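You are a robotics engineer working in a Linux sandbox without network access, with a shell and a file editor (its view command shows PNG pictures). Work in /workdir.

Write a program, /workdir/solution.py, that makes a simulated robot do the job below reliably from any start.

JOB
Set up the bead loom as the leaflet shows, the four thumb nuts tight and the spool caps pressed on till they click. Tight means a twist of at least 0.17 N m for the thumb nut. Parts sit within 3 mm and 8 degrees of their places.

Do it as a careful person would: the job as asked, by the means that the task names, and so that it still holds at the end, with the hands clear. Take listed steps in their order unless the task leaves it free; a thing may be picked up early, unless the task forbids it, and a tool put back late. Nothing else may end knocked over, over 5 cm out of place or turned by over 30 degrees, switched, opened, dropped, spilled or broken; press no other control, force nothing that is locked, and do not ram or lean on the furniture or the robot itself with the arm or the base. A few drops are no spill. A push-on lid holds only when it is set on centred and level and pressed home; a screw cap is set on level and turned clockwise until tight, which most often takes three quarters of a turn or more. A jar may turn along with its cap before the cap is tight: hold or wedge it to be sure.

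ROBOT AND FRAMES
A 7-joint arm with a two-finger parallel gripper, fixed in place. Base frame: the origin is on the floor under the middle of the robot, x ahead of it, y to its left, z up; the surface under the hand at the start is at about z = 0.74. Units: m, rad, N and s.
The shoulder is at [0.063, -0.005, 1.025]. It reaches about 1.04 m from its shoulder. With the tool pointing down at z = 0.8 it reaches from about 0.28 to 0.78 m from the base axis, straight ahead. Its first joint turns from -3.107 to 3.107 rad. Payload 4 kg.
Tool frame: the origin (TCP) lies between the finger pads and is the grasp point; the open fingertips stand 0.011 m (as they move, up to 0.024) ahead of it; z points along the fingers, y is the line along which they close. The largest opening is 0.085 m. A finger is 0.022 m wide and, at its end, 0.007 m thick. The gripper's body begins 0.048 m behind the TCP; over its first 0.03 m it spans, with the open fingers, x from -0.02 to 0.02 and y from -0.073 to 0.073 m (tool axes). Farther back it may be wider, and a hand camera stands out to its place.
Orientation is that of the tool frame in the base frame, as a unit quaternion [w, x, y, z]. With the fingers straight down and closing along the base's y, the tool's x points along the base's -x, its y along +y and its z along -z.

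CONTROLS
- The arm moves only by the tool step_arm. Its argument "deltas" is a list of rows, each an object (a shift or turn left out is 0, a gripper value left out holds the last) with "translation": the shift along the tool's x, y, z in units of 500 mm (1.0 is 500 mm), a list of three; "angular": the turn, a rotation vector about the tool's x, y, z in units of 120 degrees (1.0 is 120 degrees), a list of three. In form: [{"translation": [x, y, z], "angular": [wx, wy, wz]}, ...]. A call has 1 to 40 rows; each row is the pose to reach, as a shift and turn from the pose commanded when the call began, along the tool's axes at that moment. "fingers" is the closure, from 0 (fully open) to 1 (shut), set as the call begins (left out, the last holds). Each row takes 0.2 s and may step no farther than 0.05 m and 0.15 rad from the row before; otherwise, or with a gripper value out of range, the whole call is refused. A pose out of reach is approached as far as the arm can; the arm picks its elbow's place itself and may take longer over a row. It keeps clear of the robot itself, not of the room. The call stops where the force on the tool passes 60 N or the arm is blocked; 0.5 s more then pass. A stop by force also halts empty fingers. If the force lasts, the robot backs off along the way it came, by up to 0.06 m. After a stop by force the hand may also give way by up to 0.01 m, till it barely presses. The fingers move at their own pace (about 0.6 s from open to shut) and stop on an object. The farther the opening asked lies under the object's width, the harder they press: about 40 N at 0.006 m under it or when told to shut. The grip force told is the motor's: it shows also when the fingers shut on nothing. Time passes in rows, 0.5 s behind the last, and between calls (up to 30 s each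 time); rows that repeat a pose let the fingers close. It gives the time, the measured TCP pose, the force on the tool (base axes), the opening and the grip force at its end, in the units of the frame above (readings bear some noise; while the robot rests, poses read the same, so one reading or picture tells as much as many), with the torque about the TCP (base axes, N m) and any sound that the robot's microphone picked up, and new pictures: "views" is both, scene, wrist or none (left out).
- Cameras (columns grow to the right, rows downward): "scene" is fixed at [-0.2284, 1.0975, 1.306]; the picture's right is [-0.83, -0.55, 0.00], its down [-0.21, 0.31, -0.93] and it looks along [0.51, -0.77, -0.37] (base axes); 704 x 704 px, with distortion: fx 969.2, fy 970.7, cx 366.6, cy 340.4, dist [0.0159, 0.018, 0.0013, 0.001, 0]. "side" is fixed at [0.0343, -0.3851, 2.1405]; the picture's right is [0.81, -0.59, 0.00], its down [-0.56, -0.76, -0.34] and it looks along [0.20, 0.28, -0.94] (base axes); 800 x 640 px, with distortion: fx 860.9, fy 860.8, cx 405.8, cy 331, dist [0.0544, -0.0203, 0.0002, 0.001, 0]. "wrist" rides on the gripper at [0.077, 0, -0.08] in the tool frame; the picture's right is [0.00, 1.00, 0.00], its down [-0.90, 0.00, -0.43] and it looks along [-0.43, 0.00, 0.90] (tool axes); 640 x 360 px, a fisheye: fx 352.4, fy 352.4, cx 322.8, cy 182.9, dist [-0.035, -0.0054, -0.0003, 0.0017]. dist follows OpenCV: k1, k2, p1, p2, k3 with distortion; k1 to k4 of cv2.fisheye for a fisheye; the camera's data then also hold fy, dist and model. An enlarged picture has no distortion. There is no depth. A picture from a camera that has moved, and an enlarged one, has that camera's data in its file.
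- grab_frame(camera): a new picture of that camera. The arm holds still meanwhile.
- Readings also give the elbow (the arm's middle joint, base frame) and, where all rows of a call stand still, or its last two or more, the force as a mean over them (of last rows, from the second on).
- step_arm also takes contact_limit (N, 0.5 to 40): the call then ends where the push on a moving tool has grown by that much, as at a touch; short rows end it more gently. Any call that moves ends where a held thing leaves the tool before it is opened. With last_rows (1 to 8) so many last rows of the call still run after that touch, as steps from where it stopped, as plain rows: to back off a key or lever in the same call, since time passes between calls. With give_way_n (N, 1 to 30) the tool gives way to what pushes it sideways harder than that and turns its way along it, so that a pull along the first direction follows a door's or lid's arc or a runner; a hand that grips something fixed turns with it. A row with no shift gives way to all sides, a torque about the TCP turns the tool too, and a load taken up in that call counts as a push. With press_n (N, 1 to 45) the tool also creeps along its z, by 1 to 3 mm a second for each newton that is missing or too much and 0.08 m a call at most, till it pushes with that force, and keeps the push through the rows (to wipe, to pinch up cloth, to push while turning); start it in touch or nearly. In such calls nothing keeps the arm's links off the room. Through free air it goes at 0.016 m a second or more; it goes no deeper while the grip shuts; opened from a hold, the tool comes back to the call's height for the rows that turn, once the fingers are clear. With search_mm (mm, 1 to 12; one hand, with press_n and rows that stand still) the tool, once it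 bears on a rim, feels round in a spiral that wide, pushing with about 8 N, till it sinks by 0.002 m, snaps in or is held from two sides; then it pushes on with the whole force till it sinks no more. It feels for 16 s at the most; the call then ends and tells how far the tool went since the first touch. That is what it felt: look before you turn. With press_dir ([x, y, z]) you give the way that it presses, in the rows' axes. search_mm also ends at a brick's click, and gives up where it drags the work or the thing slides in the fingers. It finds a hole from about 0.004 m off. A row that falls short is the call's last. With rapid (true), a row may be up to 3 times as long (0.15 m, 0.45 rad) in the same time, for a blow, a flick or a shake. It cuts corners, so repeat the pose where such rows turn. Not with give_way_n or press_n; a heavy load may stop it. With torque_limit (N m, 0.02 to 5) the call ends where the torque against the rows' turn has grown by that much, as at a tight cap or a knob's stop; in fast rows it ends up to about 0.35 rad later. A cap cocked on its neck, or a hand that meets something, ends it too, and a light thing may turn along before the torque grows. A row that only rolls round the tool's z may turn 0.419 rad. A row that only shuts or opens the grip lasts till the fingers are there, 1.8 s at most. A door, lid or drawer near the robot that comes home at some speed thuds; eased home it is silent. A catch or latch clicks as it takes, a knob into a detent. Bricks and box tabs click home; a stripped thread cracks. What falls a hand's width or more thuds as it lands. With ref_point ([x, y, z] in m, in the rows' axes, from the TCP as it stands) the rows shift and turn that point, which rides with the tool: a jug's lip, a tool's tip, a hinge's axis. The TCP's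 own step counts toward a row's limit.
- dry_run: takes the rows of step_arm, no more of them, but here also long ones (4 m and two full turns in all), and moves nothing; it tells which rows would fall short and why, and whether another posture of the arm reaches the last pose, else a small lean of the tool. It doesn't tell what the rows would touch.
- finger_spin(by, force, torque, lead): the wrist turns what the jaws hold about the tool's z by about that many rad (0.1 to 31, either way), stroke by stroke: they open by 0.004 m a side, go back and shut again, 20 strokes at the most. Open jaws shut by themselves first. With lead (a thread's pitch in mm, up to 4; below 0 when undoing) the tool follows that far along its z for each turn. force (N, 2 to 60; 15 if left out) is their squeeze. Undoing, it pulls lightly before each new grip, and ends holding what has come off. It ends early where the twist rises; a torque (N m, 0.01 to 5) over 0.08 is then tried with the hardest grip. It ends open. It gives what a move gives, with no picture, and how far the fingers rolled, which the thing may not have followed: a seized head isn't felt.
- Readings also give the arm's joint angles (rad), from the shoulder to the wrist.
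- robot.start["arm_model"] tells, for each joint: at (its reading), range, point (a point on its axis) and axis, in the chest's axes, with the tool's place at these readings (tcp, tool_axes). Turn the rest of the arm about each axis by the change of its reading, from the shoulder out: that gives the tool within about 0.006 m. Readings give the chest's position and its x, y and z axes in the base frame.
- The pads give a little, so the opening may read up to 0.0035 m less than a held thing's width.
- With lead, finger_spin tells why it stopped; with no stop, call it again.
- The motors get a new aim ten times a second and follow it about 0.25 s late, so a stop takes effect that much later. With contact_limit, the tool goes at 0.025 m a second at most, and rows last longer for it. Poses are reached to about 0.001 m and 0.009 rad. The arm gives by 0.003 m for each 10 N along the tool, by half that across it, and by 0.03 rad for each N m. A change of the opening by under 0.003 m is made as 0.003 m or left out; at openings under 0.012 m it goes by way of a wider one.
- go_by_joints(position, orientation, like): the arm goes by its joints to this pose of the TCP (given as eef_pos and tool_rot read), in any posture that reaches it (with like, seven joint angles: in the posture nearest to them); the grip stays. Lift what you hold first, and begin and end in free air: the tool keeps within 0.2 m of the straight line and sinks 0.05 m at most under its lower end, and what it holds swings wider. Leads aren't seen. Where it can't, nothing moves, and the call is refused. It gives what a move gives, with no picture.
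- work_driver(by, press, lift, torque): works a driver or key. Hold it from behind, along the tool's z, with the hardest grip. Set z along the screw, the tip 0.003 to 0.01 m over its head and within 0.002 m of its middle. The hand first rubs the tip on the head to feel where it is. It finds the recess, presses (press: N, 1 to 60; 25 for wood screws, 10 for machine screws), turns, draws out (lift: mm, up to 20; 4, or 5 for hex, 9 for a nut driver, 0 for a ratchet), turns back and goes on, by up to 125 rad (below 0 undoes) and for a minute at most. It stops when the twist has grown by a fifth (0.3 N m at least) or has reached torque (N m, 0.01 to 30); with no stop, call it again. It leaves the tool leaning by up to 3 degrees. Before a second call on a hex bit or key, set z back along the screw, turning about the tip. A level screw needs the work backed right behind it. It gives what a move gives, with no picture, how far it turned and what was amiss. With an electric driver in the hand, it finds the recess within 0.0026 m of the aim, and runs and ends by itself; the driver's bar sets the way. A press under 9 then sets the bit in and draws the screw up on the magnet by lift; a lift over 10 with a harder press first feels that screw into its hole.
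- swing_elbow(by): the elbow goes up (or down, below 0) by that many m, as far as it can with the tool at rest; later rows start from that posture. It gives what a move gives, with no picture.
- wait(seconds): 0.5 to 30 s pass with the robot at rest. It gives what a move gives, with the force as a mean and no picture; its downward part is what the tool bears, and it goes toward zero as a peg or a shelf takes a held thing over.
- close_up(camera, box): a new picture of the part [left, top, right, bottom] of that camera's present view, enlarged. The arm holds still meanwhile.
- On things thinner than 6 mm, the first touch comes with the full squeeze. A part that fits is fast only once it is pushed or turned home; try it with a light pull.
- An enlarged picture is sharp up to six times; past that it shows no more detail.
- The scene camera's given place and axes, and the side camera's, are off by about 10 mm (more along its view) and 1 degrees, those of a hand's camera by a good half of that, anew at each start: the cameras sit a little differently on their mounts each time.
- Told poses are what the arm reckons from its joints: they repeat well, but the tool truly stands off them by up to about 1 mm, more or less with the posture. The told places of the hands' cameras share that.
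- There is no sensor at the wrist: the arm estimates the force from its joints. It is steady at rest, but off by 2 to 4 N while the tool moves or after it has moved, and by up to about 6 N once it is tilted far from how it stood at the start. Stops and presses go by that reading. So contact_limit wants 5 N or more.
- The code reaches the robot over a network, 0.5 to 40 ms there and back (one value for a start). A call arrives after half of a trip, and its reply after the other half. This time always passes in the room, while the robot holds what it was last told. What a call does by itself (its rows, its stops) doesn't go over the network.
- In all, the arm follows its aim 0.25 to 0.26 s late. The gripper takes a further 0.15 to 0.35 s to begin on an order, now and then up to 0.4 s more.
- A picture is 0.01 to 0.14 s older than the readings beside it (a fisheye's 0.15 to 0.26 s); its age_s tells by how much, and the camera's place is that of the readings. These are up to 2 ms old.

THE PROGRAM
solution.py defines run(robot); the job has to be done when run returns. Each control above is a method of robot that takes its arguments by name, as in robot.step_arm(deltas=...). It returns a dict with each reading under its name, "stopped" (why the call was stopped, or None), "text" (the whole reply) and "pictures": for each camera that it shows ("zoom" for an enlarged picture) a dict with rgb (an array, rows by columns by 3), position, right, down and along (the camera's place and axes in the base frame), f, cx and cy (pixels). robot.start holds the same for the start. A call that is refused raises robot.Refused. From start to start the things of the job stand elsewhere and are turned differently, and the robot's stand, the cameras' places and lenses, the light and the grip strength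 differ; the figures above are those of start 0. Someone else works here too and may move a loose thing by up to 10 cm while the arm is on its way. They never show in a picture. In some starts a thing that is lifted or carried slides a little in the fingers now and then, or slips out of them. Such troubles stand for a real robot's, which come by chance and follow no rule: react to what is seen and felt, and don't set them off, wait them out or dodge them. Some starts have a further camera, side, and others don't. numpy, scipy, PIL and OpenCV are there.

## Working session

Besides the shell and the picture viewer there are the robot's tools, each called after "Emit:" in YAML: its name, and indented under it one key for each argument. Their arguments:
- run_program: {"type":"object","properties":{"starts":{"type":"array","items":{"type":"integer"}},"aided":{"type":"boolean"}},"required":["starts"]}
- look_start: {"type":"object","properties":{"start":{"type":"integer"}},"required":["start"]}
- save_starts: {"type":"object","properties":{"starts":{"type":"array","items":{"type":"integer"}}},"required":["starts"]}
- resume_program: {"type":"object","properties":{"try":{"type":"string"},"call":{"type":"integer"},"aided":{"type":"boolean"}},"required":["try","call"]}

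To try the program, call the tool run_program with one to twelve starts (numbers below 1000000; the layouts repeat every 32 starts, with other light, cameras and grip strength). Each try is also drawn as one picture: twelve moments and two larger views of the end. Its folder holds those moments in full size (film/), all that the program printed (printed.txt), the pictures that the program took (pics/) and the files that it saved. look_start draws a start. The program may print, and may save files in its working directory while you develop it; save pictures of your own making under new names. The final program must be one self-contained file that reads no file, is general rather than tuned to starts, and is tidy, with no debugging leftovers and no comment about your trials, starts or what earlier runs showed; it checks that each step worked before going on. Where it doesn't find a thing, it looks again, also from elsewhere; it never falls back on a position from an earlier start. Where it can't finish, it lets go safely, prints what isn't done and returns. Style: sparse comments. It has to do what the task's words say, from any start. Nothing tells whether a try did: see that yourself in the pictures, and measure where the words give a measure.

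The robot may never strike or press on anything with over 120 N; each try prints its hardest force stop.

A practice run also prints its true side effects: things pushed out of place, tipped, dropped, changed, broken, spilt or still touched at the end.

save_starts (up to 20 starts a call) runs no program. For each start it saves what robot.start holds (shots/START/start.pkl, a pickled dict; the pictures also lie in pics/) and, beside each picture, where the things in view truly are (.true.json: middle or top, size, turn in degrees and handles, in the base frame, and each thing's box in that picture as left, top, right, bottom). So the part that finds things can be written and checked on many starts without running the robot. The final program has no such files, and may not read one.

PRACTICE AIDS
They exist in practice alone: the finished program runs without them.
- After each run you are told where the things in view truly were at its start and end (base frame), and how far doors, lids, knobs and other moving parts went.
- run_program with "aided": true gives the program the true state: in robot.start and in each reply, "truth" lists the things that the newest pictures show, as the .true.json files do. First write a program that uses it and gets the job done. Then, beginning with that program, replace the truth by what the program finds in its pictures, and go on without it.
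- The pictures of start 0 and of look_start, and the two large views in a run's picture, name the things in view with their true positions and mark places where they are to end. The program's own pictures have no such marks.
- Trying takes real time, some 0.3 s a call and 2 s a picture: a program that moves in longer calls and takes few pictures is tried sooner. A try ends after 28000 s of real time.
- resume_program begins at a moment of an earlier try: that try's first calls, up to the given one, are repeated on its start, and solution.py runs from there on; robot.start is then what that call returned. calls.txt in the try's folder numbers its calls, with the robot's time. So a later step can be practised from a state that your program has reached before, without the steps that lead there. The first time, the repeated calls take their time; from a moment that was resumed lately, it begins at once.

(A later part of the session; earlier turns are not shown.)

```bash
cd /workdir; cat src/50_space.py src/55_plan.py
```

```text
# ---------------------------------------------------------------- room for the hand

LEVELS = np.r_[0:14, 14:60:2, 60:124:4, 124:340:12] * MM


def hand_points(opening):
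    """Points of the hand and wrist in the tool frame, each with the room that it needs."""
    gap, tip = opening / 2 / MM, finger_tip(opening) / MM
    knuckle = 64 + 0.24 * gap
    halves = [((-11, -5.5, 0, 5.5, 11), (gap, gap + 7), tip - np.array([0, 5, 11, 18, 26]), [1.2]),
              ((-7.5, 0, 7.5), [gap + 13.5], tip - np.array([6, 12, 20, 30]), [1.2]),
              ((-14, 0, 14), (gap + 6, gap + 19), (tip - 37, tip - 48), [3]),
              ((-14, 0, 14), (gap + 26, gap + 33), (tip - 42, tip - 55), [3]),
              ((-19, 19), (6, gap / 2 + 11, gap + 16), (tip - 42, tip - 55), [3]),
              ((-11, 11), (knuckle - 14, knuckle), (tip - 60, tip - 75, -72, -94), [5]),
              ((-20, 20), (7, 24, 42), (-48, -65, -82, -100), [6]),
              ((69.5, 81.5, 93.5), [12], (-86, -101, -116), [7]),
              ((40, 55), [10], (-110, -125), [8]),
              ((-54, -38), (5, 16), (-83, -101, -119), [7]),
              ((55, 76), (11, 28, 44), (-141, -165), [9])]
    points = np.array([point for half in halves for point in itertools.product(*half)], float)
    rings = [(r * np.cos(a), r * np.sin(a), z, 12) for a in np.arange(8) * np.pi / 4
             for r, z in zip([37] * 6 + [50] * 2, (-102, -125, -150, -180, -215, -250, -285, -330))]
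    return np.vstack([points, points * [1, -1, 1, 1], rings]) * MM


class Space:
    """For each height, how far each cell lies from the nearest thing that stands higher."""

    def __init__(self, scene, without=None):
        heights = np.maximum(scene.floor, scene.clutter)
        for shape, pose in scene.solids(without=without):
            for hull in shape.hulls:
                points = apply(pose, hull)
                stamp(heights, points, points[:, 2].max() - TABLE)
        if scene.leaflet is not None:
            board, normal = apply(scene.leaflet, LEAFLET_SHAPE.hulls[0]), scene.leaflet[:3, 0]
            cells = np.moveaxis(np.indices(CELLS), 0, -1) * CELL + CORNER
            slope = ((cells - scene.leaflet[:2, 3]) @ normal[:2] + 4 * MM) / -normal[2]
            top = board[:, 2].max() - TABLE + 10 * MM
            stamp(heights, np.vstack([board, board + 0.15 * normal]), np.minimum(slope + 2 * MM, top))
        self.gaps = np.zeros((len(LEVELS), *CELLS), np.uint8)
        for gaps, level in zip(self.gaps, LEVELS):
            free = (heights <= level + 0.2 * MM).astype(np.uint8)
            gaps[:] = np.minimum(cv2.distanceTransform(free, cv2.DIST_L2, 5), 63) * 4

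    def gap(self, points):
        level = np.searchsorted(LEVELS, points[..., 2] - TABLE, 'right') - 1
        return self.gaps[(level.clip(0), *cells_of(points))] * (level >= 0) * (CELL / 4)

    def room(self, tools, points, under=0.0):
        """For each tool pose, the least room to spare beside the points, were they that much lower."""
        rooms, lowered = np.zeros(len(tools)), tools[:, :3, 3] - np.reshape(under, (-1, 1)) * EZ
        for some in np.array_split(np.arange(len(tools)), len(tools) // 100 + 1):
            places = points[:, :3] @ tools[some, :3, :3].swapaxes(1, 2) + lowered[some, None]
            places[..., 2] -= points[:, 3]
            rooms[some] = (self.gap(places) - points[:, 3]).min(1)
        return rooms


# ---------------------------------------------------------------- choosing grasps, places and ways

def seat_at(x, y, z, rot=None):
    return frame(np.array([x, y, z]) * MM, rot)


class Grip:
    """Two opposite sides of a part: the axis between them, their distance, and where (mm) the pads can bear."""

    def __init__(self, axis, width, x=(0, 0), y=(0, 0), z=(0, 0)):
        self.axis, self.width = axis, width * MM
        flat = sum(low < high for low, high in (x, y, z)) > 1
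        self.points = np.array(list(itertools.product(*(spread(*ends, 3 if flat else 1) for ends in (x, y, z))))) * MM


class Handling:
    """How a kind is held and fitted. The first grip is the one for fitting, with the fingertips at tip (mm) in
    the part's frame. travel is the way from the mouth to the seat; the last proud mm of it take screwing or
    pressing. rests tells, for the sides that it can rest on, how many moves it then still needs; it falls onto
    such a side from a lean of up to settles degrees. alike holds the turns that leave it the same."""

    def __init__(self, seats, travel, grips, tip, rests, settles, alike, approach=-EZ, alongs=(0,), leans=(0,), proud=0):
        self.seats, self.travel, self.proud, self.grips, self.rests = seats, travel * MM, proud * MM, grips, rests
        self.width, self.settles, self.alike = grips[0].width, settles * DEG, alike
        self.variants = list(itertools.product(alongs, (0, 2), leans))
        rot = np.array([np.cross(EY, approach), EY, approach]).T
        self.grasp = frame(np.array(tip) * MM - finger_tip(self.width) * approach, rot)


ROUND = spins(np.arange(0, 360, 5) * DEG)
EITHER_END = np.vstack([ROUND, ROUND @ frame(rot=turn(EX * np.pi))])
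ENDS_APART = [(-EZ, 0), (EX, 1), (-EX, 1), (EY, 1), (-EY, 1), (EZ, 2)]
CHEEK_TOP = SLOT_FLOOR + 60


def spool_handling(pin):
    return Handling([seat_at(*pin, BED_TOP + 16)], PIN_TOP - BED_TOP,
                    [Grip(EY, 26.5, z=(-15, 15)), Grip(EZ, 32, (-9, 9), (-9, 9))], (0, 0, -2),
                    ENDS_APART[:5] + [(EZ, 0)], 14, EITHER_END)


def tin_handling(well):
    return Handling([seat_at(*well, WELL_FLOOR + 11)], BED_TOP - WELL_FLOOR,
                    [Grip(EY, 38.2, z=(-10, 10)), Grip(EZ, 22, (-12, 12), (-12, 12))], (0, 0, -3), ENDS_APART, 20, ROUND)


# In the leaflet's order.
HANDLING = {
    CHEEK: Handling([seat_at(x + 10 * np.sign(x), y, CHEEK_TOP - 30, turn(EZ * np.pi * (x < 0))) for x, y in RODS],
                    ROD_TOP - SLOT_FLOOR,
                    [Grip(EY, 16, x=(-24, 24), z=(-28, 28)), Grip(EX, 52, y=(-7.5, 7.5), z=(-28, 28)),
                     Grip(EZ, 60, (-24, 6), (-7.5, 7.5))], (-4, 0, 8), ENDS_APART, 0, spins([0.0]),
                    alongs=(0, -12, 10), leans=(0, -6, 6, -12, 12)),
    ROLLER: Handling([seat_at(x, 0, CHEEK_TOP - 12, turn(EY * -90 * DEG) @ turn(EX * 90 * DEG)) for x in (-137, 137)], 16,
                     [Grip(EY, 22, z=(-20, 20))], (-6, 0, 0), [(side, 0) for side in (EX, -EX, EY, -EY)], 0, EITHER_END, -EX,
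                     alongs=(0, -10, 10)),
    BRIDGE: Handling([seat_at(x, 0, CHEEK_TOP + 6, turn(EZ * 90 * DEG)) for x in (-115, 115)], ROD_TOP - CHEEK_TOP,
                     [Grip(EY, 18, x=(-42, 42), z=(-6, 6)), Grip(EZ, 16, (-24, 24), (-3, 3))], (0, 0, -3),
                     ENDS_APART[:1] + ENDS_APART[3:], 5, spins([0, np.pi]), alongs=(0, -10, 10)),
    NUT: Handling([seat_at(*rod, CHEEK_TOP + 20) for rod in RODS], ROD_TOP - CHEEK_TOP - 12,
                  [Grip(EY, 25.8, z=(-1, 7)), Grip(EZ, 16, (-6, 6), (-6, 6))], (0, 0, -1.8), ENDS_APART, 18, ROUND, proud=5.7),
    BLACK_SPOOL: spool_handling(PINS[0]),
    WHITE_SPOOL: spool_handling(PINS[1]),
    CAP: Handling([seat_at(*pin, BED_TOP + 40.5) for pin in PINS], PIN_TOP - BED_TOP - 33.5,
                  [Grip(EY, 16, z=(-7, 4)), Grip(EZ, 14, (-4.5, 4.5), (-4.5, 4.5))], (0, 0, -3.5), ENDS_APART, 20, ROUND, proud=1.6),
    TEAL_TIN: tin_handling(WELLS[0]),
    RED_TIN: tin_handling(WELLS[1])}

CLEARANCES = np.array([12, 8, 5]) * MM
RELEASE, YAW_STEP = 8 * MM, 0.1
CARRY_HEIGHT, FLIGHT_HEIGHT, SAFE_HEIGHT = 30 * MM, 80 * MM, 180 * MM


class Grasp:
    """pose is the part's pose, and hold the tool's pose in that frame. A direct grasp serves for fitting the part."""

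    def __init__(self, pose, hold, width, opening, worth, direct=False):
        self.pose, self.hold, self.width, self.opening, self.worth, self.direct = pose, hold, width, opening, worth, direct


def way_out(tools):
    """Upward, but square to the line along which the fingers close."""
    closing = tools[..., :3, 1]
    return unit(EZ - closing * closing[..., 2:])


def raised(tools, ways):
    return frames(tools[:, :3, 3] + ways, tools[:, :3, :3])


def lean_of(tools):
    return np.arccos(np.clip(-tools[..., 2, 2], -1, 1))


class Planner:
    def __init__(self, kinematics, scene, random, without=None):
        self.kinematics, self.scene, self.random = kinematics, scene, random
        self.space = Space(scene, without)

    def ease(self, tools, rise):
        """How well (0 to 1) the arm reaches the poses and the air above them; below 0 where it doesn't."""
        room = np.minimum(*(self.kinematics.postures(poses)[1] for poses in (tools, raised(tools, rise * EZ))))
        return np.minimum(room - 0.03, 0.3) / 0.3

    def access(self, tools, width):
        """The worth of closing the fingers at each pose (-inf where there's no room), and the opening to come with."""
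        worth, openings = np.full(len(tools), -np.inf), np.zeros(len(tools))
        ease = self.ease(tools, 0.07)
        free = np.flatnonzero(ease > 0)
        free = free[self.space.room(tools[free], hand_points(width)) > 0]
        for clearance in CLEARANCES:
            points = hand_points(width + clearance)
            room = np.min([self.space.room(raised(tools[free], rise * way_out(tools[free])), points) for rise in (0, 0.015, 0.04)], 0)
            value = np.where(room > 0, np.minimum(room, 4 * MM) / (3 * MM) + clearance / (5 * MM) + ease[free], -np.inf)
            openings[free[value > worth[free]]] = width + clearance
            worth[free] = np.maximum(worth[free], value)
        return worth - (lean_of(tools) / (50 * DEG)) ** 2, openings

    def seating(self, kind, seats, hold):
        """The best of the seats for a part that is held so: worth, seat, and the part's pose in the bed's frame."""
        handling, best = HANDLING[kind], (-np.inf, None, None)
        for seat in seats:
            poses = seat @ handling.alike
            tools = self.scene.bed @ poses @ hold
            leans = lean_of(tools)
            poses, tools = (array[leans < min(leans.min() + 2 * DEG, 30 * DEG)] for array in (poses, tools))
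            if len(tools):
                room = self.space.room(tools, hand_points(handling.width + RELEASE))
                ease = self.ease(tools, handling.travel + 0.02)
                joints = self.kinematics.postures(tools)[0]
                worth = np.minimum(room, 10 * MM) / (5 * MM) + ease - 0.15 * np.abs(joints[:, 6])
                worth[(room < -MM) | (ease < 0)] = -np.inf
                if worth.max() > best[0]:
                    best = worth.max(), seat, poses[worth.argmax()]
        return best

    def fitting_grasp(self, thing, seats):
        """A grasp with which the part can go straight to one of the seats, or None."""
        handling, best = HANDLING[thing.kind], None
        poses = thing.pose @ handling.alike
        for side, (along, back, lean) in itertools.product((0, np.pi), handling.variants):
            hold = handling.grasp @ frame(np.array([along, 0, -back]) * MM, turn(EY * lean * DEG) @ turn(EZ * side))
            tools = poses @ hold
            worth, openings = self.access(tools, handling.width)
            worth += self.seating(thing.kind, seats, hold)[0] - 0.05 * abs(along) - 0.4 * back - 0.08 * abs(lean)
            worth -= 0.15 * np.abs(self.kinematics.postures(tools)[0][:, 6]) + 3 * np.abs(tools[:, 2, 1])
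            worth[lean_of(tools) > 45 * DEG] = -np.inf
            k = np.argmax(worth + 0.05 * self.random.random(len(worth)))
            if worth[k] > (best.worth if best else -np.inf):
                best = Grasp(poses[k], hold, handling.width, openings[k], worth[k], True)
        return best

    def holds(self, thing, grip, count):
        """Random ways to take the part by that grip: the part's poses, the tool's in them, and how well they hold."""
        random, axis = self.random, thing.pose[:3, 2]
        yaws = random.uniform(0, 2 * np.pi, count) * thing.kind.turned
        if thing.kind.turned and abs(axis[2]) < 0.99:
            yaws[::2] = np.arctan2(thing.pose[2, 1], thing.pose[2, 0])
        poses = thing.pose @ spins(yaws)
        closing, down = grip.axis * random.choice([-1, 1], (count, 1)), -poses[:, 2, :3]
        down = unit(down - closing * dot(down, closing)[:, None])
        lean = random.uniform(-62, 62, (count, 1)) * DEG
        z = down * np.cos(lean) + np.cross(closing, down) * np.sin(lean)
        x = np.cross(closing, z)
        tips = random.choice(grip.points, count) + (x * random.uniform(-9, 9, (count, 1)) + z * random.uniform(0, 14, (count, 1))) * MM
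        depth = dot(tips, z)[:, None] - z @ grip.points.T
        inside = np.minimum(11 * MM - np.abs(x @ grip.points.T - dot(tips, x)[:, None]), np.minimum(depth, 37 * MM - depth))
        bearing = np.clip(inside / (4 * MM), 0, 1).sum(1)
        sunk, aside = (dot(tips, axis)[:, None] - axis @ thing.shape.rims.T for axis in (z, x))
        in_palm = (sunk > np.where(np.abs(aside) < 25 * MM, 38 * MM, 95 * MM)).any(1)
        keep = (bearing > 2.5) & (np.abs(dot(closing, poses[:, 2, :3])) < 0.6) & ~in_palm
        holds = frames(tips - finger_tip(grip.width) * z, np.stack([x, closing, z], -1))
        worth = 2.5 * np.minimum(bearing, 8) / 8 - norm(tips - 8 * MM * z) / 0.04 - 3 * np.abs(dot(closing, poses[:, 2, :3]))
        return poses[keep], holds[keep], worth[keep]

    def landings(self, thing, holds, width):
        """For each hold, the best way to set the part down: worth, pitch, the TCP's height and the moves left."""
        handling, hand = HANDLING[thing.kind], hand_points(width)
        best = np.tile([-np.inf, 0, 0, 0], (len(holds), 1))
        for (side, moves), share in itertools.product(handling.rests, (0, 0.5, 1)):
            down = side @ holds[:, :3, :3]
            upright = np.arctan2(-down[:, 0], down[:, 2])
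            pitch = upright - np.sign(upright) * np.minimum(np.abs(upright), share * handling.settles)
            fits = np.flatnonzero((np.abs(down[:, 1]) < 0.04) & (pitch > -46 * DEG) & (pitch < 60 * DEG))
            pitch = pitch[fits]
            down = np.stack([-np.sin(pitch), 0 * pitch, np.cos(pitch)], -1)
            inward = (holds[fits, :3, :3] @ down[..., None])[..., 0]
            part = (inward @ thing.shape.rims.T).max(1) - dot(inward, holds[fits, :3, 3])
            drop = np.maximum((down @ hand[:, :3].T + hand[:, 3]).max(1) + 0.3 * MM - part, 0)
            worth = -12 * moves - drop / (1.5 * MM) - 1.5 * share ** 2 - (pitch / (50 * DEG)) ** 2
            better = (worth > best[fits, 0]) & (drop < (1 * MM if thing.kind is CHEEK else 5 * MM))
            best[fits[better]] = np.stack([worth, pitch, part + drop, moves + 0 * pitch], -1)[better]
        return best

    def spots(self, thing, hold, width, pitch, height, moves):
        """Tool poses, the best first, for setting the part down in a free place."""
        random, count, scene = self.random, 6000, self.scene
        radius, azimuth = random.uniform(0.36, 0.7, count), random.uniform(-75, 75, count) * DEG
        places = np.stack([radius * np.cos(azimuth), radius * np.sin(azimuth), 0 * radius], -1)
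        floors = scene.floor[cells_of(places[:, None] + (thing.shape.radius + 12 * MM) * ROUND[::6, :3, 0])]
        places[:, 2] = TABLE + floors.max(1)
        free = self.space.gap(places + 1.5 * MM * EZ) - thing.shape.radius
        keep = (np.ptp(floors, axis=1) == 0) & (free > 10 * MM) & (places[:, 0] > scene.front + 0.1) & (np.abs(places[:, 1]) < 0.6)
        places, free = np.repeat(places[keep][:600], 4, 0), np.repeat(free[keep][:600], 4)
        rots = turns(EZ, random.uniform(0, 2 * np.pi, len(places))) @ pointing(0, pitch)
        tools = frames(places - (rots @ inv(hold)[:3, 3]) * [1, 1, 0] + (height + 0.2 * MM) * EZ, rots)
        room, ease = self.space.room(tools, hand_points(width + RELEASE)), self.ease(tools, 0.07)
        worth = np.minimum(free, 0.05) / 0.015 + np.minimum(room, 0.02) / 0.01 + 2 * ease - norm(places - thing.place) / 0.25
        worth += np.minimum(places[:, 0] - scene.front, 0.2) / 0.05
        top = (rots @ hold[2, :3]) * [1, 1, 0] * (moves == 1)
        after = frames(places + 0.04 * EZ, turns(EZ, np.arctan2(-top[:, 1], -top[:, 0])) @ pointing(0, 45 * DEG * (moves == 1)))
        worth += 2 * self.ease(after, 0.07) + np.minimum(self.space.room(after, hand_points(width + RELEASE)), 0.01) / 0.005
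        worth[(room < 2 * MM) | (ease < 0)] = -np.inf
        return [tools[k] for k in np.argsort(-worth)[:12] if np.isfinite(worth[k])]

    def moving_grasp(self, thing):
        """A grasp with which the part can be set down elsewhere, as near to upright as it can get, or None."""
        options = []
        for grip in 6 * HANDLING[thing.kind].grips:
            poses, holds, worth = self.holds(thing, grip, 2000)
            landings = self.landings(thing, holds, grip.width)
            access, openings = self.access(poses @ holds, grip.width)
            worth += access + landings[:, 0]
            options += [(Grasp(poses[k], holds[k], grip.width, openings[k], worth[k]), landings[k, 1:])
                        for k in np.argsort(-worth)[:2] if np.isfinite(worth[k])]
        options.sort(key=lambda option: -option[0].worth)
        return next((grasp for grasp, landing in options if self.spots(thing, grasp.hold, grasp.width, *landing)), None)

    def shove(self, thing, around):
        """The start and the way of a push with the shut fingertips that brings the part to open ground, or None.
        around is the room that is left with the part in its place."""
        random, count, points = self.random, 3000, hand_points(0.0)
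        rims = apply(thing.pose, thing.shape.rims)
        rims[:, 2] = rims[:, 2].min() + 2 * MM
        heads, rots = (turns(EZ, random.uniform(0, 2 * np.pi, count)) for _ in range(2))
        behind, ways = random.uniform(0.015, thing.shape.radius + 0.025, count), heads[..., 0] * random.uniform(0.03, 0.08, (count, 1))
        rots = rots @ pointing(0) @ turns(EY, random.uniform(-40, 40, count) * DEG)
        tools = frames(thing.place - heads[..., 0] * behind[:, None] - finger_tip(0.0) * rots[..., 2], rots)
        tools[:, 2, 3] = rims[0, 2] + MM - (rots[:, 2] @ points[:, :3].T).min(1)
        ends = thing.place + ways
        worth = np.minimum(self.space.gap(rims + ways[:, None]).min(1), 0.02) / 0.005 - behind / 0.01 - np.abs(norm(ends[:, :2]) - 0.55) / 0.02
        free = np.flatnonzero((np.minimum(self.ease(tools, 0.05), self.ease(raised(tools, ways), 0.05)) > 0) & (ends[:, 0] > self.scene.front + 0.06))
        for share in (0.3, 0.65, 1):
            free = free[(self.space.gap(rims + share * ways[free, None]) > 0).all(1)]
            free = free[self.space.room(raised(tools[free], share * ways[free]), points) > MM]
        free = free[around.room(tools[free], points) > MM]
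        return max(((tools[k], ways[k], worth[k]) for k in free), key=lambda option: option[2], default=None)

    def uprights(self, place, opening):
        """Tool poses all round, straight down at a place, and which of them have room."""
        yaws = np.arctan2(place[1], place[0]) + YAW_STEP * np.arange(24, -25, -1)
        tools = frames(np.tile(place, (len(yaws), 1)), turns(EZ, yaws) @ pointing(0))
        return tools, (self.space.room(tools, hand_points(opening)) > MM) & (self.ease(tools, 0.03) > 0)

    def vantages(self, arm, target, earlier, points):
        """Tool poses, the best first, from which the camera sees the target from a new side."""
        random, count = self.random, 5000
        azimuth = np.arctan2(target[1], target[0])
        leans = random.normal(size=(count, 3)) * [6, 4, 0] - EY * random.uniform(0, 45, (count, 1)) * (random.random((count, 1)) < 0.5)
        rots = turn(EZ * azimuth) @ turns(leans * DEG, np.ones(count)) @ turns(EZ, random.uniform(-np.pi, np.pi, count)) @ pointing(0)
        local = unit(np.stack([random.uniform(-0.55, 0.55, count), random.uniform(-0.3, 0, count), np.ones(count)], -1))
        sights, distance = (rots @ arm.eye[:3, :3] @ local[..., None])[..., 0], random.uniform(0.17, 0.36, count)
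        eyes = target - sights * distance[:, None]
        tools = frames(eyes - rots @ arm.eye[:3, 3], rots)
        joints, ease = self.kinematics.postures(tools)[0], self.ease(tools, 0.01)
        rows = np.maximum(norm(tools[:, :3, 3] - arm.tool[:3, 3]) / ROW_SHIFT, np.abs(joints - arm.joints)[:, 4:].max(1) / ROW_TURN)
        cost = 0.2 * rows + distance / 0.025 - ease + 3 * np.abs(np.arccos(-sights[:, 2]) - 30 * DEG)
        keep = (ease > 0.1) & (sights[:, 2] < -0.6)
        for view in earlier:
            keep &= sights @ unit(target - view.pose[:3, 3]) < np.cos(38 * DEG)
        order = np.flatnonzero(keep)[np.argsort(cost[keep])]
        for k in order[self.space.room(tools[order], points, 0.02) > 0.015]:
            yield tools[k], eyes[k]

    def skim(self, stops, points, height):
        """For each stop, how low the tool may be if the points are to keep that height and clear everything."""
        poses = self.kinematics.poses_at(stops)
        ends = poses[[0, -1]]
        off = np.array([norm((poses - end)[:, :2, 3]) + 0.1 * norm((poses - end)[:, :3, 0]) for end in ends])
        needed = np.minimum(np.min(self.space.room(ends, points)[:, None] - 2 * MM + 0.3 * off, 0), 0.012)
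        under = np.minimum(0.5 * off.min(0), 0.018)
        bottoms = stops[:, 2] + (points[:, :3] @ poses[:, 2, :3].T).min(0)
        rise = np.minimum(np.min(bottoms[[0, -1], None] + 0.6 * off, 0), TABLE + height) - bottoms
        blocked = self.space.room(poses, points, under - rise) < needed
        for step in 0.16 / 2 ** np.arange(6):
            rise[blocked] += step * (self.space.room(poses[blocked], points, (under - rise - step)[blocked]) < needed[blocked])
        return stops[:, 2] + rise + 5 * MM * blocked

    def way(self, first, last, radius, points, height, load):
        """The cost and the stops of a way that swings round at that radius. A load stays low and away from the
        table's edge, so that it doesn't get lost should it slip."""
        vias = [first + share * (last - first) for share in (0.12, 0.88)]
        stops = self.kinematics.paced([first, *(np.r_[radius or via[0], via[1:]] for via in vias), last], 0.35)
        least = np.maximum(self.skim(stops, points, height), stops[:, 2] * (load is None))
        order = np.arange(len(stops))
        stops[:, 2] = (least - 0.02 * np.abs(order[:, None] - order)).max(1)
        stops = self.kinematics.paced([first, *stops, last], 0.35)
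        if load is None:
            return len(stops), stops
        x, _, z = (self.kinematics.poses_at(stops) @ load.pose)[:, :3, 3].T
        return np.sum(0.05 + np.exp((self.scene.front - x) / (z - TABLE + 0.02))), stops

    def route(self, arm, goal, points, load):
        """Rows that bring the tool to the goal clear of everything, or None."""
        first, last = arm.ends(goal)
        for height in (CARRY_HEIGHT if load else FLIGHT_HEIGHT, SAFE_HEIGHT):
            ways = [self.way(first, last, radius, points, height, load) for radius in (None, 0.42, 0.5, 0.58, 0.66)]
            for _, stops in sorted(ways, key=lambda way: way[0]):
                rows = self.kinematics.rows_along(stops, 0.5 if load else 1.0)
                if self.kinematics.trace(arm.joints, rows) is not None:
                    return rows
        return None
```

```bash
cd /workdir; cat src/10_geom.py src/20_shape.py src/25_models.py
```

```text
"""Sets up the bead loom: finds the parts with the hand camera, stands them up where needed and fits them."""
import copy
import functools
import itertools

import cv2
import numpy as np
from scipy import ndimage
from scipy.spatial.transform import Rotation

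MM = 1e-3
DEG = np.pi / 180
EX, EY, EZ = np.eye(3)


# ---------------------------------------------------------------- geometry

def turn(vector):
    return cv2.Rodrigues(np.asarray(vector, float))[0]


def turn_of(rot):
    return Rotation.from_matrix(rot).as_rotvec()


def frame(place=(0, 0, 0), rot=None):
    pose = np.eye(4)
    pose[:3, 3] = place
    if rot is not None:
        pose[:3, :3] = rot
    return pose


def frames(places, rots):
    poses = np.tile(np.eye(4), (len(places), 1, 1))
    poses[:, :3, :3], poses[:, :3, 3] = rots, places
    return poses


def turns(axis, angles):
    return Rotation.from_rotvec(np.asarray(angles)[:, None] * axis).as_matrix()


def spins(angles, axis=EZ):
    return frames(np.zeros((len(angles), 3)), turns(axis, angles))


def inv(pose):
    return frame(-pose[:3, :3].T @ pose[:3, 3], pose[:3, :3].T)


def apply(pose, points):
    return np.asarray(points) @ pose[:3, :3].T + pose[:3, 3]


def shifted(pose, shift):
    return frame(pose[:3, 3] + shift, pose[:3, :3])


def nudged(pose, twist):
    return frame(pose[:3, 3] + twist[:3], turn(twist[3:]) @ pose[:3, :3])


def twist_between(start, end):
    return np.r_[end[:3, 3] - start[:3, 3], turn_of(end[:3, :3] @ start[:3, :3].T)]


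def dot(a, b):
    return np.einsum('...i,...i->...', a, b)


def norm(v):
    return np.sqrt(dot(v, v))


def unit(v):
    return v / np.maximum(norm(v), 1e-12)[..., None]


def angle(a, b):
    return np.arccos(np.clip(unit(np.asarray(a, float)) @ unit(np.asarray(b, float)), -1, 1))


def wrap(a):
    return (a + np.pi) % (2 * np.pi) - np.pi


def swing(a, b):
    """The shortest turn that takes direction a to direction b."""
    axis = np.cross(a, b)
    if norm(axis) < 1e-9:
        axis = np.cross(a, EX if abs(a[0]) < 0.9 else EY)
    return turn(unit(axis) * angle(a, b))


def spread(low, high, step):
    """Middles of equal pieces of about that length."""
    count = max(1, int(round(abs(high - low) / step)))
    return low + (high - low) * (np.arange(count) + 0.5) / count


def span(low, high, step):
    return np.linspace(low, high, max(2, int(np.ceil(abs(high - low) / step)) + 1))


def resampled(rows, times, count):
    """The chain of rows, cut anew into that many steps of equal time."""
    ticks = np.linspace(0, times[-1], count + 1)
    return np.stack([np.interp(ticks, times, column) for column in np.transpose(rows)], -1)


def thinned(rows, count):
    """That many of the rows, evenly spread."""
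    return rows[np.argsort(np.arange(len(rows)) * 0.618034 % 1)[:count]]


# ---------------------------------------------------------------- models of the things

# Modes of each colour: lightness, red over green and green over blue (logs, against the table), then their spreads.
TINTS = {
    'plain': [(-0.1, 0.0, 0.0, 0.36, 0.03, 0.035), (0.2, 0.02, 0.03, 0.2, 0.03, 0.04), (-0.4, 0.04, 0.05, 0.25, 0.035, 0.04)],
    'wood': [(0.05, 0.185, 0.26, 0.2, 0.04, 0.06), (-0.5, 0.21, 0.28, 0.28, 0.05, 0.07), (0.3, 0.11, 0.25, 0.12, 0.05, 0.06)],
    'walnut': [(-0.4, 0.22, 0.11, 0.22, 0.07, 0.06), (-0.9, 0.2, 0.12, 0.24, 0.07, 0.07)],
    'brass': [(-0.38, 0.19, 0.57, 0.28, 0.05, 0.14), (0.3, 0.08, 0.45, 0.22, 0.09, 0.2), (0.9, 0.0, 0.0, 0.1, 0.1, 0.1)],
    'yellow': [(-0.2, 0.23, 0.92, 0.32, 0.06, 0.26)],
    'teal': [(-0.15, -0.6, -0.06, 0.35, 0.3, 0.06), (0.9, 0.0, 0.0, 0.1, 0.1, 0.1)],
    'red': [(-0.2, 0.52, -0.06, 0.35, 0.25, 0.06), (-0.6, 1.05, 0.0, 0.4, 0.25, 0.12), (0.9, 0.0, 0.0, 0.1, 0.1, 0.1)],
    'cloth': [(-0.3, -0.48, -0.42, 0.4, 0.14, 0.12)],
    'black': [(-1.55, 0.03, -0.04, 0.28, 0.07, 0.11)],
    'pale': [(0.05, -0.02, -0.03, 0.42, 0.06, 0.07), (0.9, 0.0, 0.0, 0.1, 0.1, 0.1)],
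    'any': []}
COLOURS = list(TINTS)


class Shape:
    """A rigid thing, given in mm: edge samples to fit, surface samples with a colour, and solids that hide."""

    def __init__(self, step, inner_weight=0.35):
        self.step, self.inner_weight = step, inner_weight
        self.edge_rows, self.face_rows, self.boxes, self.drums = [], [], [], []

    def add_edge(self, points, tangent, side_a, side_b, radius, weight):
        columns = [np.broadcast_to(c, points.shape) for c in (points * MM, tangent, side_a, side_b)]
        self.edge_rows.append(np.hstack(columns + [np.tile([radius * MM, weight], (len(points), 1))]))

    def add_face(self, points, normal, area, colour):
        extra = np.tile([area * MM ** 2, COLOURS.index(colour)], (len(points), 1))
        self.face_rows.append(np.hstack([points * MM, np.broadcast_to(normal, points.shape), extra]))

    def line(self, a, b, side_a, side_b, rounding=0.0, weight=1.0):
        a, b = np.array(a, float), np.array(b, float)
        share = spread(0, 1, self.step / norm(b - a))[:, None]
        points = a + (b - a) * share - rounding * (np.array(side_a) + side_b)
        self.add_edge(points, unit(b - a), side_a, side_b, rounding, weight)

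    def spokes(self, radius, step):
        theta = spread(0, 2 * np.pi, min(step / radius, 0.55))
        return np.stack([np.cos(theta), np.sin(theta), 0 * theta], 1)

    def ring(self, radius, z, side_a=(0, 1), side_b=(0, 1), at=(0, 0), weight=1.0):
        out = self.spokes(radius, self.step)
        sides = [out * r + EZ * h for r, h in (side_a, side_b)]
        self.add_edge(out * radius + [*at, z], np.cross(EZ, out), *sides, 0, weight)

    def lathe(self, profile, colours, at=(0, 0), weights=None):
        """A turned body from its profile of (radius, z), listed from the bottom up."""
        profile = np.array(profile, float)
        normals = unit(np.diff(profile, axis=0))[:, ::-1] * [1, -1]
        for k in range(1, len(profile) - 1):
            if weights is None or weights[k - 1]:
                self.ring(*profile[k], normals[k - 1], normals[k], at, 1.0 if weights is None else weights[k - 1])
        for (r0, z0), (r1, z1), normal, colour in zip(profile, profile[1:], normals, colours):
            if r0 == r1 and z1 > z0:
                axis = np.array([[*at, z] for z in spread(z0, z1, self.step)])
                for side in (-1, 1):
                    self.add_edge(axis, EZ, 0 * EZ, 0 * EZ, side * r0, 1.0)
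                self.drums.append(np.array([*at, r0, z0, z1]) * MM)
            length = np.hypot(r1 - r0, z1 - z0)
            shares = spread(0, 1, 1.5 * self.step / length)
            for share in shares:
                r, z = r0 + (r1 - r0) * share, z0 + (z1 - z0) * share
                out = self.spokes(r, 1.5 * self.step)
                area = 2 * np.pi * r * length / len(shares) / len(out)
                self.add_face(out * r + [*at, z], out * normal[0] + EZ * normal[1], area, colour)

    def block(self, low, high, colour, without=()):
        low, high = np.array(low, float), np.array(high, float)
        self.boxes.append(np.array([low, high]) * MM)
        for axis, side in itertools.product(range(3), (-1, 1)):
            if (axis, side) not in without:
                ticks = [spread(a, b, 1.5 * self.step) for a, b in zip(low, high)]
                ticks[axis] = [high[axis] if side > 0 else low[axis]]
                points = np.array(list(itertools.product(*ticks)))
                area = np.prod(np.delete(high - low, axis)) / len(points)
                self.add_face(points, np.eye(3)[axis] * side, area, colour)

    def prism(self, outline, half, rounding):
        """The edges of an anticlockwise outline in (x, z) that is drawn out along y."""
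        corners = np.array([[x, 0, z] for x, z in outline], float)
        normals = unit(np.cross(EY, np.roll(corners, -1, 0) - corners))
        for k, a in enumerate(corners):
            b = corners[(k + 1) % len(corners)]
            for side in (-EY, EY):
                self.line(a + side * half, b + side * half, normals[k], side, rounding)
            convex = np.cross(normals[k], normals[k - 1])[1] > 0
            self.line(a - EY * half, a + EY * half, normals[k - 1], normals[k], rounding * convex, 1.0 if convex else 0.3)

    def done(self):
        self.edge = np.vstack(self.edge_rows)
        self.face = np.vstack(self.face_rows)
        self.hulls = [np.array(list(itertools.product(*box.T))) for box in self.boxes]
        self.hulls += [np.vstack([self.spokes(1, 0.4) * r + [x, y, z] for z in heights]) for x, y, r, *heights in self.drums]
        every = np.vstack(self.hulls + [self.face[:, :3]])
        self.low, self.high, self.radius = every.min(0), every.max(0), norm(every).max()
        rims = self.edge[self.edge[:, 6:9].any(1)]
        self.rims = thinned(rims[:, :3] + rims[:, 12:13] * (rims[:, 6:9] + rims[:, 9:12]), 160)
        self.patches = thinned(self.face, 400).copy()
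        self.patches[:, 6] *= len(self.face) / len(self.patches)
        return self

    def holds(self, points, grow=0.0):
        inside = np.zeros(points.shape[:-1], bool)
        for low, high in self.boxes:
            inside |= ((points > low - grow) & (points < high + grow)).all(-1)
        for x, y, r, z0, z1 in self.drums:
            inside |= (norm(points[..., :2] - [x, y]) < r + grow) & (points[..., 2] > z0 - grow) & (points[..., 2] < z1 + grow)
        return inside

    def hides(self, eye, points, grow):
        """Which points lie behind the solids, as seen from the eye (all in the shape's frame)."""
        rays = np.ascontiguousarray((points - eye).T)
        rays[np.abs(rays) < 1e-9] = 1e-9
        hidden = np.zeros(len(points), bool)
        if self.boxes:
            low, high = np.array(self.boxes).swapaxes(0, 1) - eye
            a, b = (low - grow)[..., None] / rays, (high + grow)[..., None] / rays
            near, far = np.minimum(a, b).max(1), np.maximum(a, b).min(1)
            hidden |= ((near < far) & (near < 1) & (far > 0)).any(0)
        if self.drums:
            x, y, r, z0, z1 = np.array(self.drums).T[..., None]
            x, y, flat = eye[0] - x, eye[1] - y, rays[0] ** 2 + rays[1] ** 2
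            middle = -(rays[0] * x + rays[1] * y) / flat
            half = np.sqrt(np.maximum(middle ** 2 - (x ** 2 + y ** 2 - (r + grow) ** 2) / flat, 0))
            a, b, inset = (z0 - eye[2]) / rays[2], (z1 - eye[2]) / rays[2], -grow / np.abs(rays[2])
            near = np.maximum(middle - half, np.minimum(a, b) + inset)
            far = np.minimum(middle + half, np.maximum(a, b) - inset)
            hidden |= ((near < far) & (near < 1) & (far > 0)).any(0)
        return hidden

    def outline(self, eye):
        """The edge samples that show from the eye: points, tangents, weights and their numbers."""
        point, tangent, side_a, side_b = (self.edge[:, k:k + 3] for k in (0, 3, 6, 9))
        radius, weight = self.edge[:, 12], self.edge[:, 13]
        sight = unit(eye - point)
        shows_a, shows_b = dot(side_a, sight) > 0, dot(side_b, sight) > 0
        tube = ~side_a.any(1)
        across, outward = unit(np.cross(tangent, sight)), unit(side_a + side_b)
        across *= np.where(tube, 1, np.sign(dot(across, outward)))[:, None]
        inner = shows_a & shows_b
        point = point + radius[:, None] * np.where(inner[:, None], outward, across)
        weight = np.where(inner & (radius > 0), self.inner_weight, 1) * weight
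        keep = np.flatnonzero(tube | shows_a | shows_b)
        keep = keep[~self.hides(eye, point[keep], -0.45 * MM)]
        return point[keep], tangent[keep], weight[keep], keep


# The bed's frame: on the table under its middle, x along it, the wells at -y.
BED_TOP, SLOT_FLOOR, WELL_FLOOR, ROD_TOP, PIN_TOP = 23.0, 19.0, 19.0, 102.0, 64.5
RODS = [(x, y) for x in (-115, 115) for y in (-50, 50)]
PINS = [(-36, 42), (36, 42)]
WELLS = [(-36, -36), (36, -36)]
MAT_LENGTH, MAT_WIDTHS, MAT_TOP = 300.0, (200.0, 210.0), 9.0
LEAFLET_WIDTH, LEAFLET_LENGTH, LEAFLET_LEAN = 422.0, 320.0, 35 * DEG


def mirrored(half):
    return half + [(r, -z) for r, z in half[::-1]]


def bed_board(step, inner_weight):
    shape = Shape(step, inner_weight)
    shape.prism([(-170, 0), (170, 0), (170, BED_TOP), (-170, BED_TOP)], 75, 0.5)
    shape.block((-170, -75, 0), (170, 75, BED_TOP), 'wood')
    return shape


def bed_shape():
    shape = bed_board(3.0, 0.35)
    for x, y in RODS:
        slot = [(np.sign(x) * u, np.sign(y) * v, BED_TOP)
                for u, v in ((98.3, 41.3), (151.6, 41.3), (151.6, 58.6), (98.3, 58.6))]
        for k in range(4):
            shape.line(slot[k], slot[(k + 1) % 4], EZ, EZ)
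    for places, top in ((RODS, ROD_TOP), (PINS, PIN_TOP)):
        for at in places:
            shape.lathe([(2.92, BED_TOP), (2.92, top - 1.2), (2.0, top), (0, top)], ['any'] * 3, at, [0.5, 1])
    for at in WELLS:
        shape.ring(19.9, BED_TOP, at=at)
    return shape.done()


def mat_shape(width):
    shape = Shape(5.0)
    x, y = MAT_LENGTH / 2, width / 2
    shape.prism([(-x, 0), (x, 0), (x, MAT_TOP - 1), (-x, MAT_TOP - 1)], y, 1.0)
    felt = [(u * (x - 4.8), v * (y - 4.8), MAT_TOP - 0.5) for u, v in ((-1, -1), (1, -1), (1, 1), (-1, 1))]
    for k in range(4):
        shape.line(felt[k], felt[(k + 1) % 4], EZ, EZ)
    shape.block((-x, -y, 0), (x, y, MAT_TOP - 1), 'any')
    return shape.done()


def leaflet_shape():
    """The front board, standing on the y axis, before it is leant back."""
    shape = Shape(8.0)
    y = LEAFLET_WIDTH / 2
    shape.line((0, -y, 0), (0, y, 0), -EX, -EX)
    for side in (-y, y):
        shape.line((0, side, 0), (0, side, 0.7 * LEAFLET_LENGTH), -EX, -EX)
    shape.block((0, -y, 0), (3, y, LEAFLET_LENGTH), 'any')
    shape.done().hulls = [np.array(list(itertools.product([0], span(-y - 4, y + 4, 30), span(-4, LEAFLET_LENGTH, 30)))) * MM]
    return shape


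def cheek_shape():
    shape = Shape(1.6)
    shape.prism([(-26, -30), (26, -30), (26, 30), (16.6, 30), (16.6, 14), (7.4, 14), (7.4, 30), (-26, 30)], 8, 0.6)
    shape.block((-26, -8, -30), (7.4, 8, 30), 'walnut', [(0, 1)])
    shape.block((16.6, -8, -30), (26, 8, 30), 'walnut', [(0, -1)])
    shape.block((7.4, -8, -30), (16.6, 8, 14), 'walnut', [(0, -1), (0, 1)])
    shape.boxes.append(np.array([(-26, -8, -30), (26, 8, 14)]) * MM)
    for side in (-1, 1):
        shape.ring(3.65, 30 * side, (0, side), (0, side), (-10, 0), 2.0)
    return shape.done()


def bridge_shape():
    shape = Shape(2.0)
    shape.prism([(-61, -6), (61, -6), (61, 6), (-61, 6)], 9, 0.3)
    shape.block((-61, -9, -6), (61, 9, 6), 'wood')
    top = shape.face_rows[-1]
    top[(np.abs(top[:, 0]) < 32 * MM) & (np.abs(top[:, 1]) < 4 * MM), 7] = COLOURS.index('any')
    shape.block((-31, -2.5, 6), (31, 2.5, 8.5), 'any')
    for side in (-3.8, 3.8):
        shape.add_edge(spread(-31, 31, 2.0)[:, None] * EX + 6.2 * EZ, EX, 0 * EZ, 0 * EZ, side, 0.7)
    for x, side in itertools.product((-50, 50), (-1, 1)):
        shape.ring(3.65, 6 * side, (0, side), (0, side), (x, 0), 2.0)
    return shape.done()


def roller_shape():
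    shape = Shape(1.8)
    half = [(0, -60), (3, -60), (4, -59), (4, -40), (9, -40), (11, -38), (11, -31.9), (11, -30.1)]
    colours = ['pale', 'pale', 'pale', 'wood', 'wood', 'wood', 'any']
    weights = [0.5, 0, 0.5, 1, 0.2, 1, 1]
    shape.lathe(mirrored(half), colours + ['wood'] + colours[::-1], weights=weights + weights[::-1])
    return shape.done()


def nut_shape():
    shape = Shape(1.2)
    shape.lathe([(0, -7), (3.3, -7), (4.3, -8), (9, -8), (9, -2), (11.5, -2), (12.9, -1), (12.9, 7), (11.5, 8),
                 (4.3, 8), (3.3, 7), (0, 7)], ['any', 'any'] + ['brass'] * 7 + ['any', 'any'],
                weights=[1, 0.5, 1, 0.3, 0.3, 1, 1, 0.5, 0.5, 1])
    return shape.done()


def spool_shape(thread):
    shape = Shape(1.4)
    half = [(0, -15), (3.5, -15), (4.55, -16), (12.5, -16), (13, -15), (13, -13), (13.35, -12.9)]
    colours = ['any', 'wood', 'wood', 'wood', 'wood', 'any']
    weights = [1, 0.5, 1, 0.2, 0, 1]
    shape.lathe(mirrored(half), colours + [thread] + colours[::-1], weights=weights + weights[::-1])
    return shape.done()


def cap_shape():
    shape = Shape(1.0)
    shape.lathe([(0, -6), (3, -6), (4.2, -7), (8, -7), (8, 4.3), (6, 7), (0, 7)], ['any'] + ['yellow'] * 5,
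                weights=[1.5, 0.7, 1, 0.4, 1])
    return shape.done()


def tin_shape(beads):
    shape = Shape(1.6)
    shape.lathe([(0, -11), (18, -11), (19.1, -9.8), (19.1, 3.9), (19.1, 8.7), (19.1, 9.8), (18.05, 11), (16, 11),
                 (0, 11)], ['pale', 'pale', 'pale', beads, 'pale', 'pale', 'pale', beads],
                weights=[0.3, 0.5, 1, 1, 0.3, 1, 1.5])
    return shape.done()


def finger_tip(opening):
    """How far (m) the fingertips stand ahead of the TCP: the fingers swing on links as they close."""
    return np.sqrt(0.0575 ** 2 - (0.037 - (0.085 - opening) / 2) ** 2) - 0.033


def hand_shape(opening):
    shape = Shape(2.0)
    gap, tip = opening / 2 / MM, finger_tip(opening) / MM
    knuckle = 64 + 0.24 * gap
    for side in (-1, 1):
        for x, y0, y1, z0, z1 in ((11, gap, gap + 7, tip - 38, tip), (8, gap + 7, gap + 14, tip - 45, tip - 6),
                                  (14, gap, gap + 19, tip - 52, tip - 37), (14, gap + 14, gap + 33, tip - 62, tip - 42),
                                  (19, 6, gap + 16, -84, tip - 42), (11, gap + 14, knuckle, -94, tip - 60)):
            low, high = sorted((side * y0, side * y1))
            shape.boxes.append(np.array([(-x, low, z0), (x, high, z1)]) * MM)
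        inner, outer = side * gap, side * (gap + 7)
        shape.line((11, inner, tip), (11, outer, tip), EX, EZ)
        shape.line((11, inner, tip - 12), (11, inner, tip), EX, -side * EY)
        shape.line((11, outer, tip - 6), (11, outer, tip), EX, side * EY)
    shape.boxes += [np.array(box) * MM for box in (((-20, -42, -102), (20, 42, -48)),)]
    shape.add_face(np.zeros((1, 3)), EZ, 0, 'any')
    return shape.done()
```

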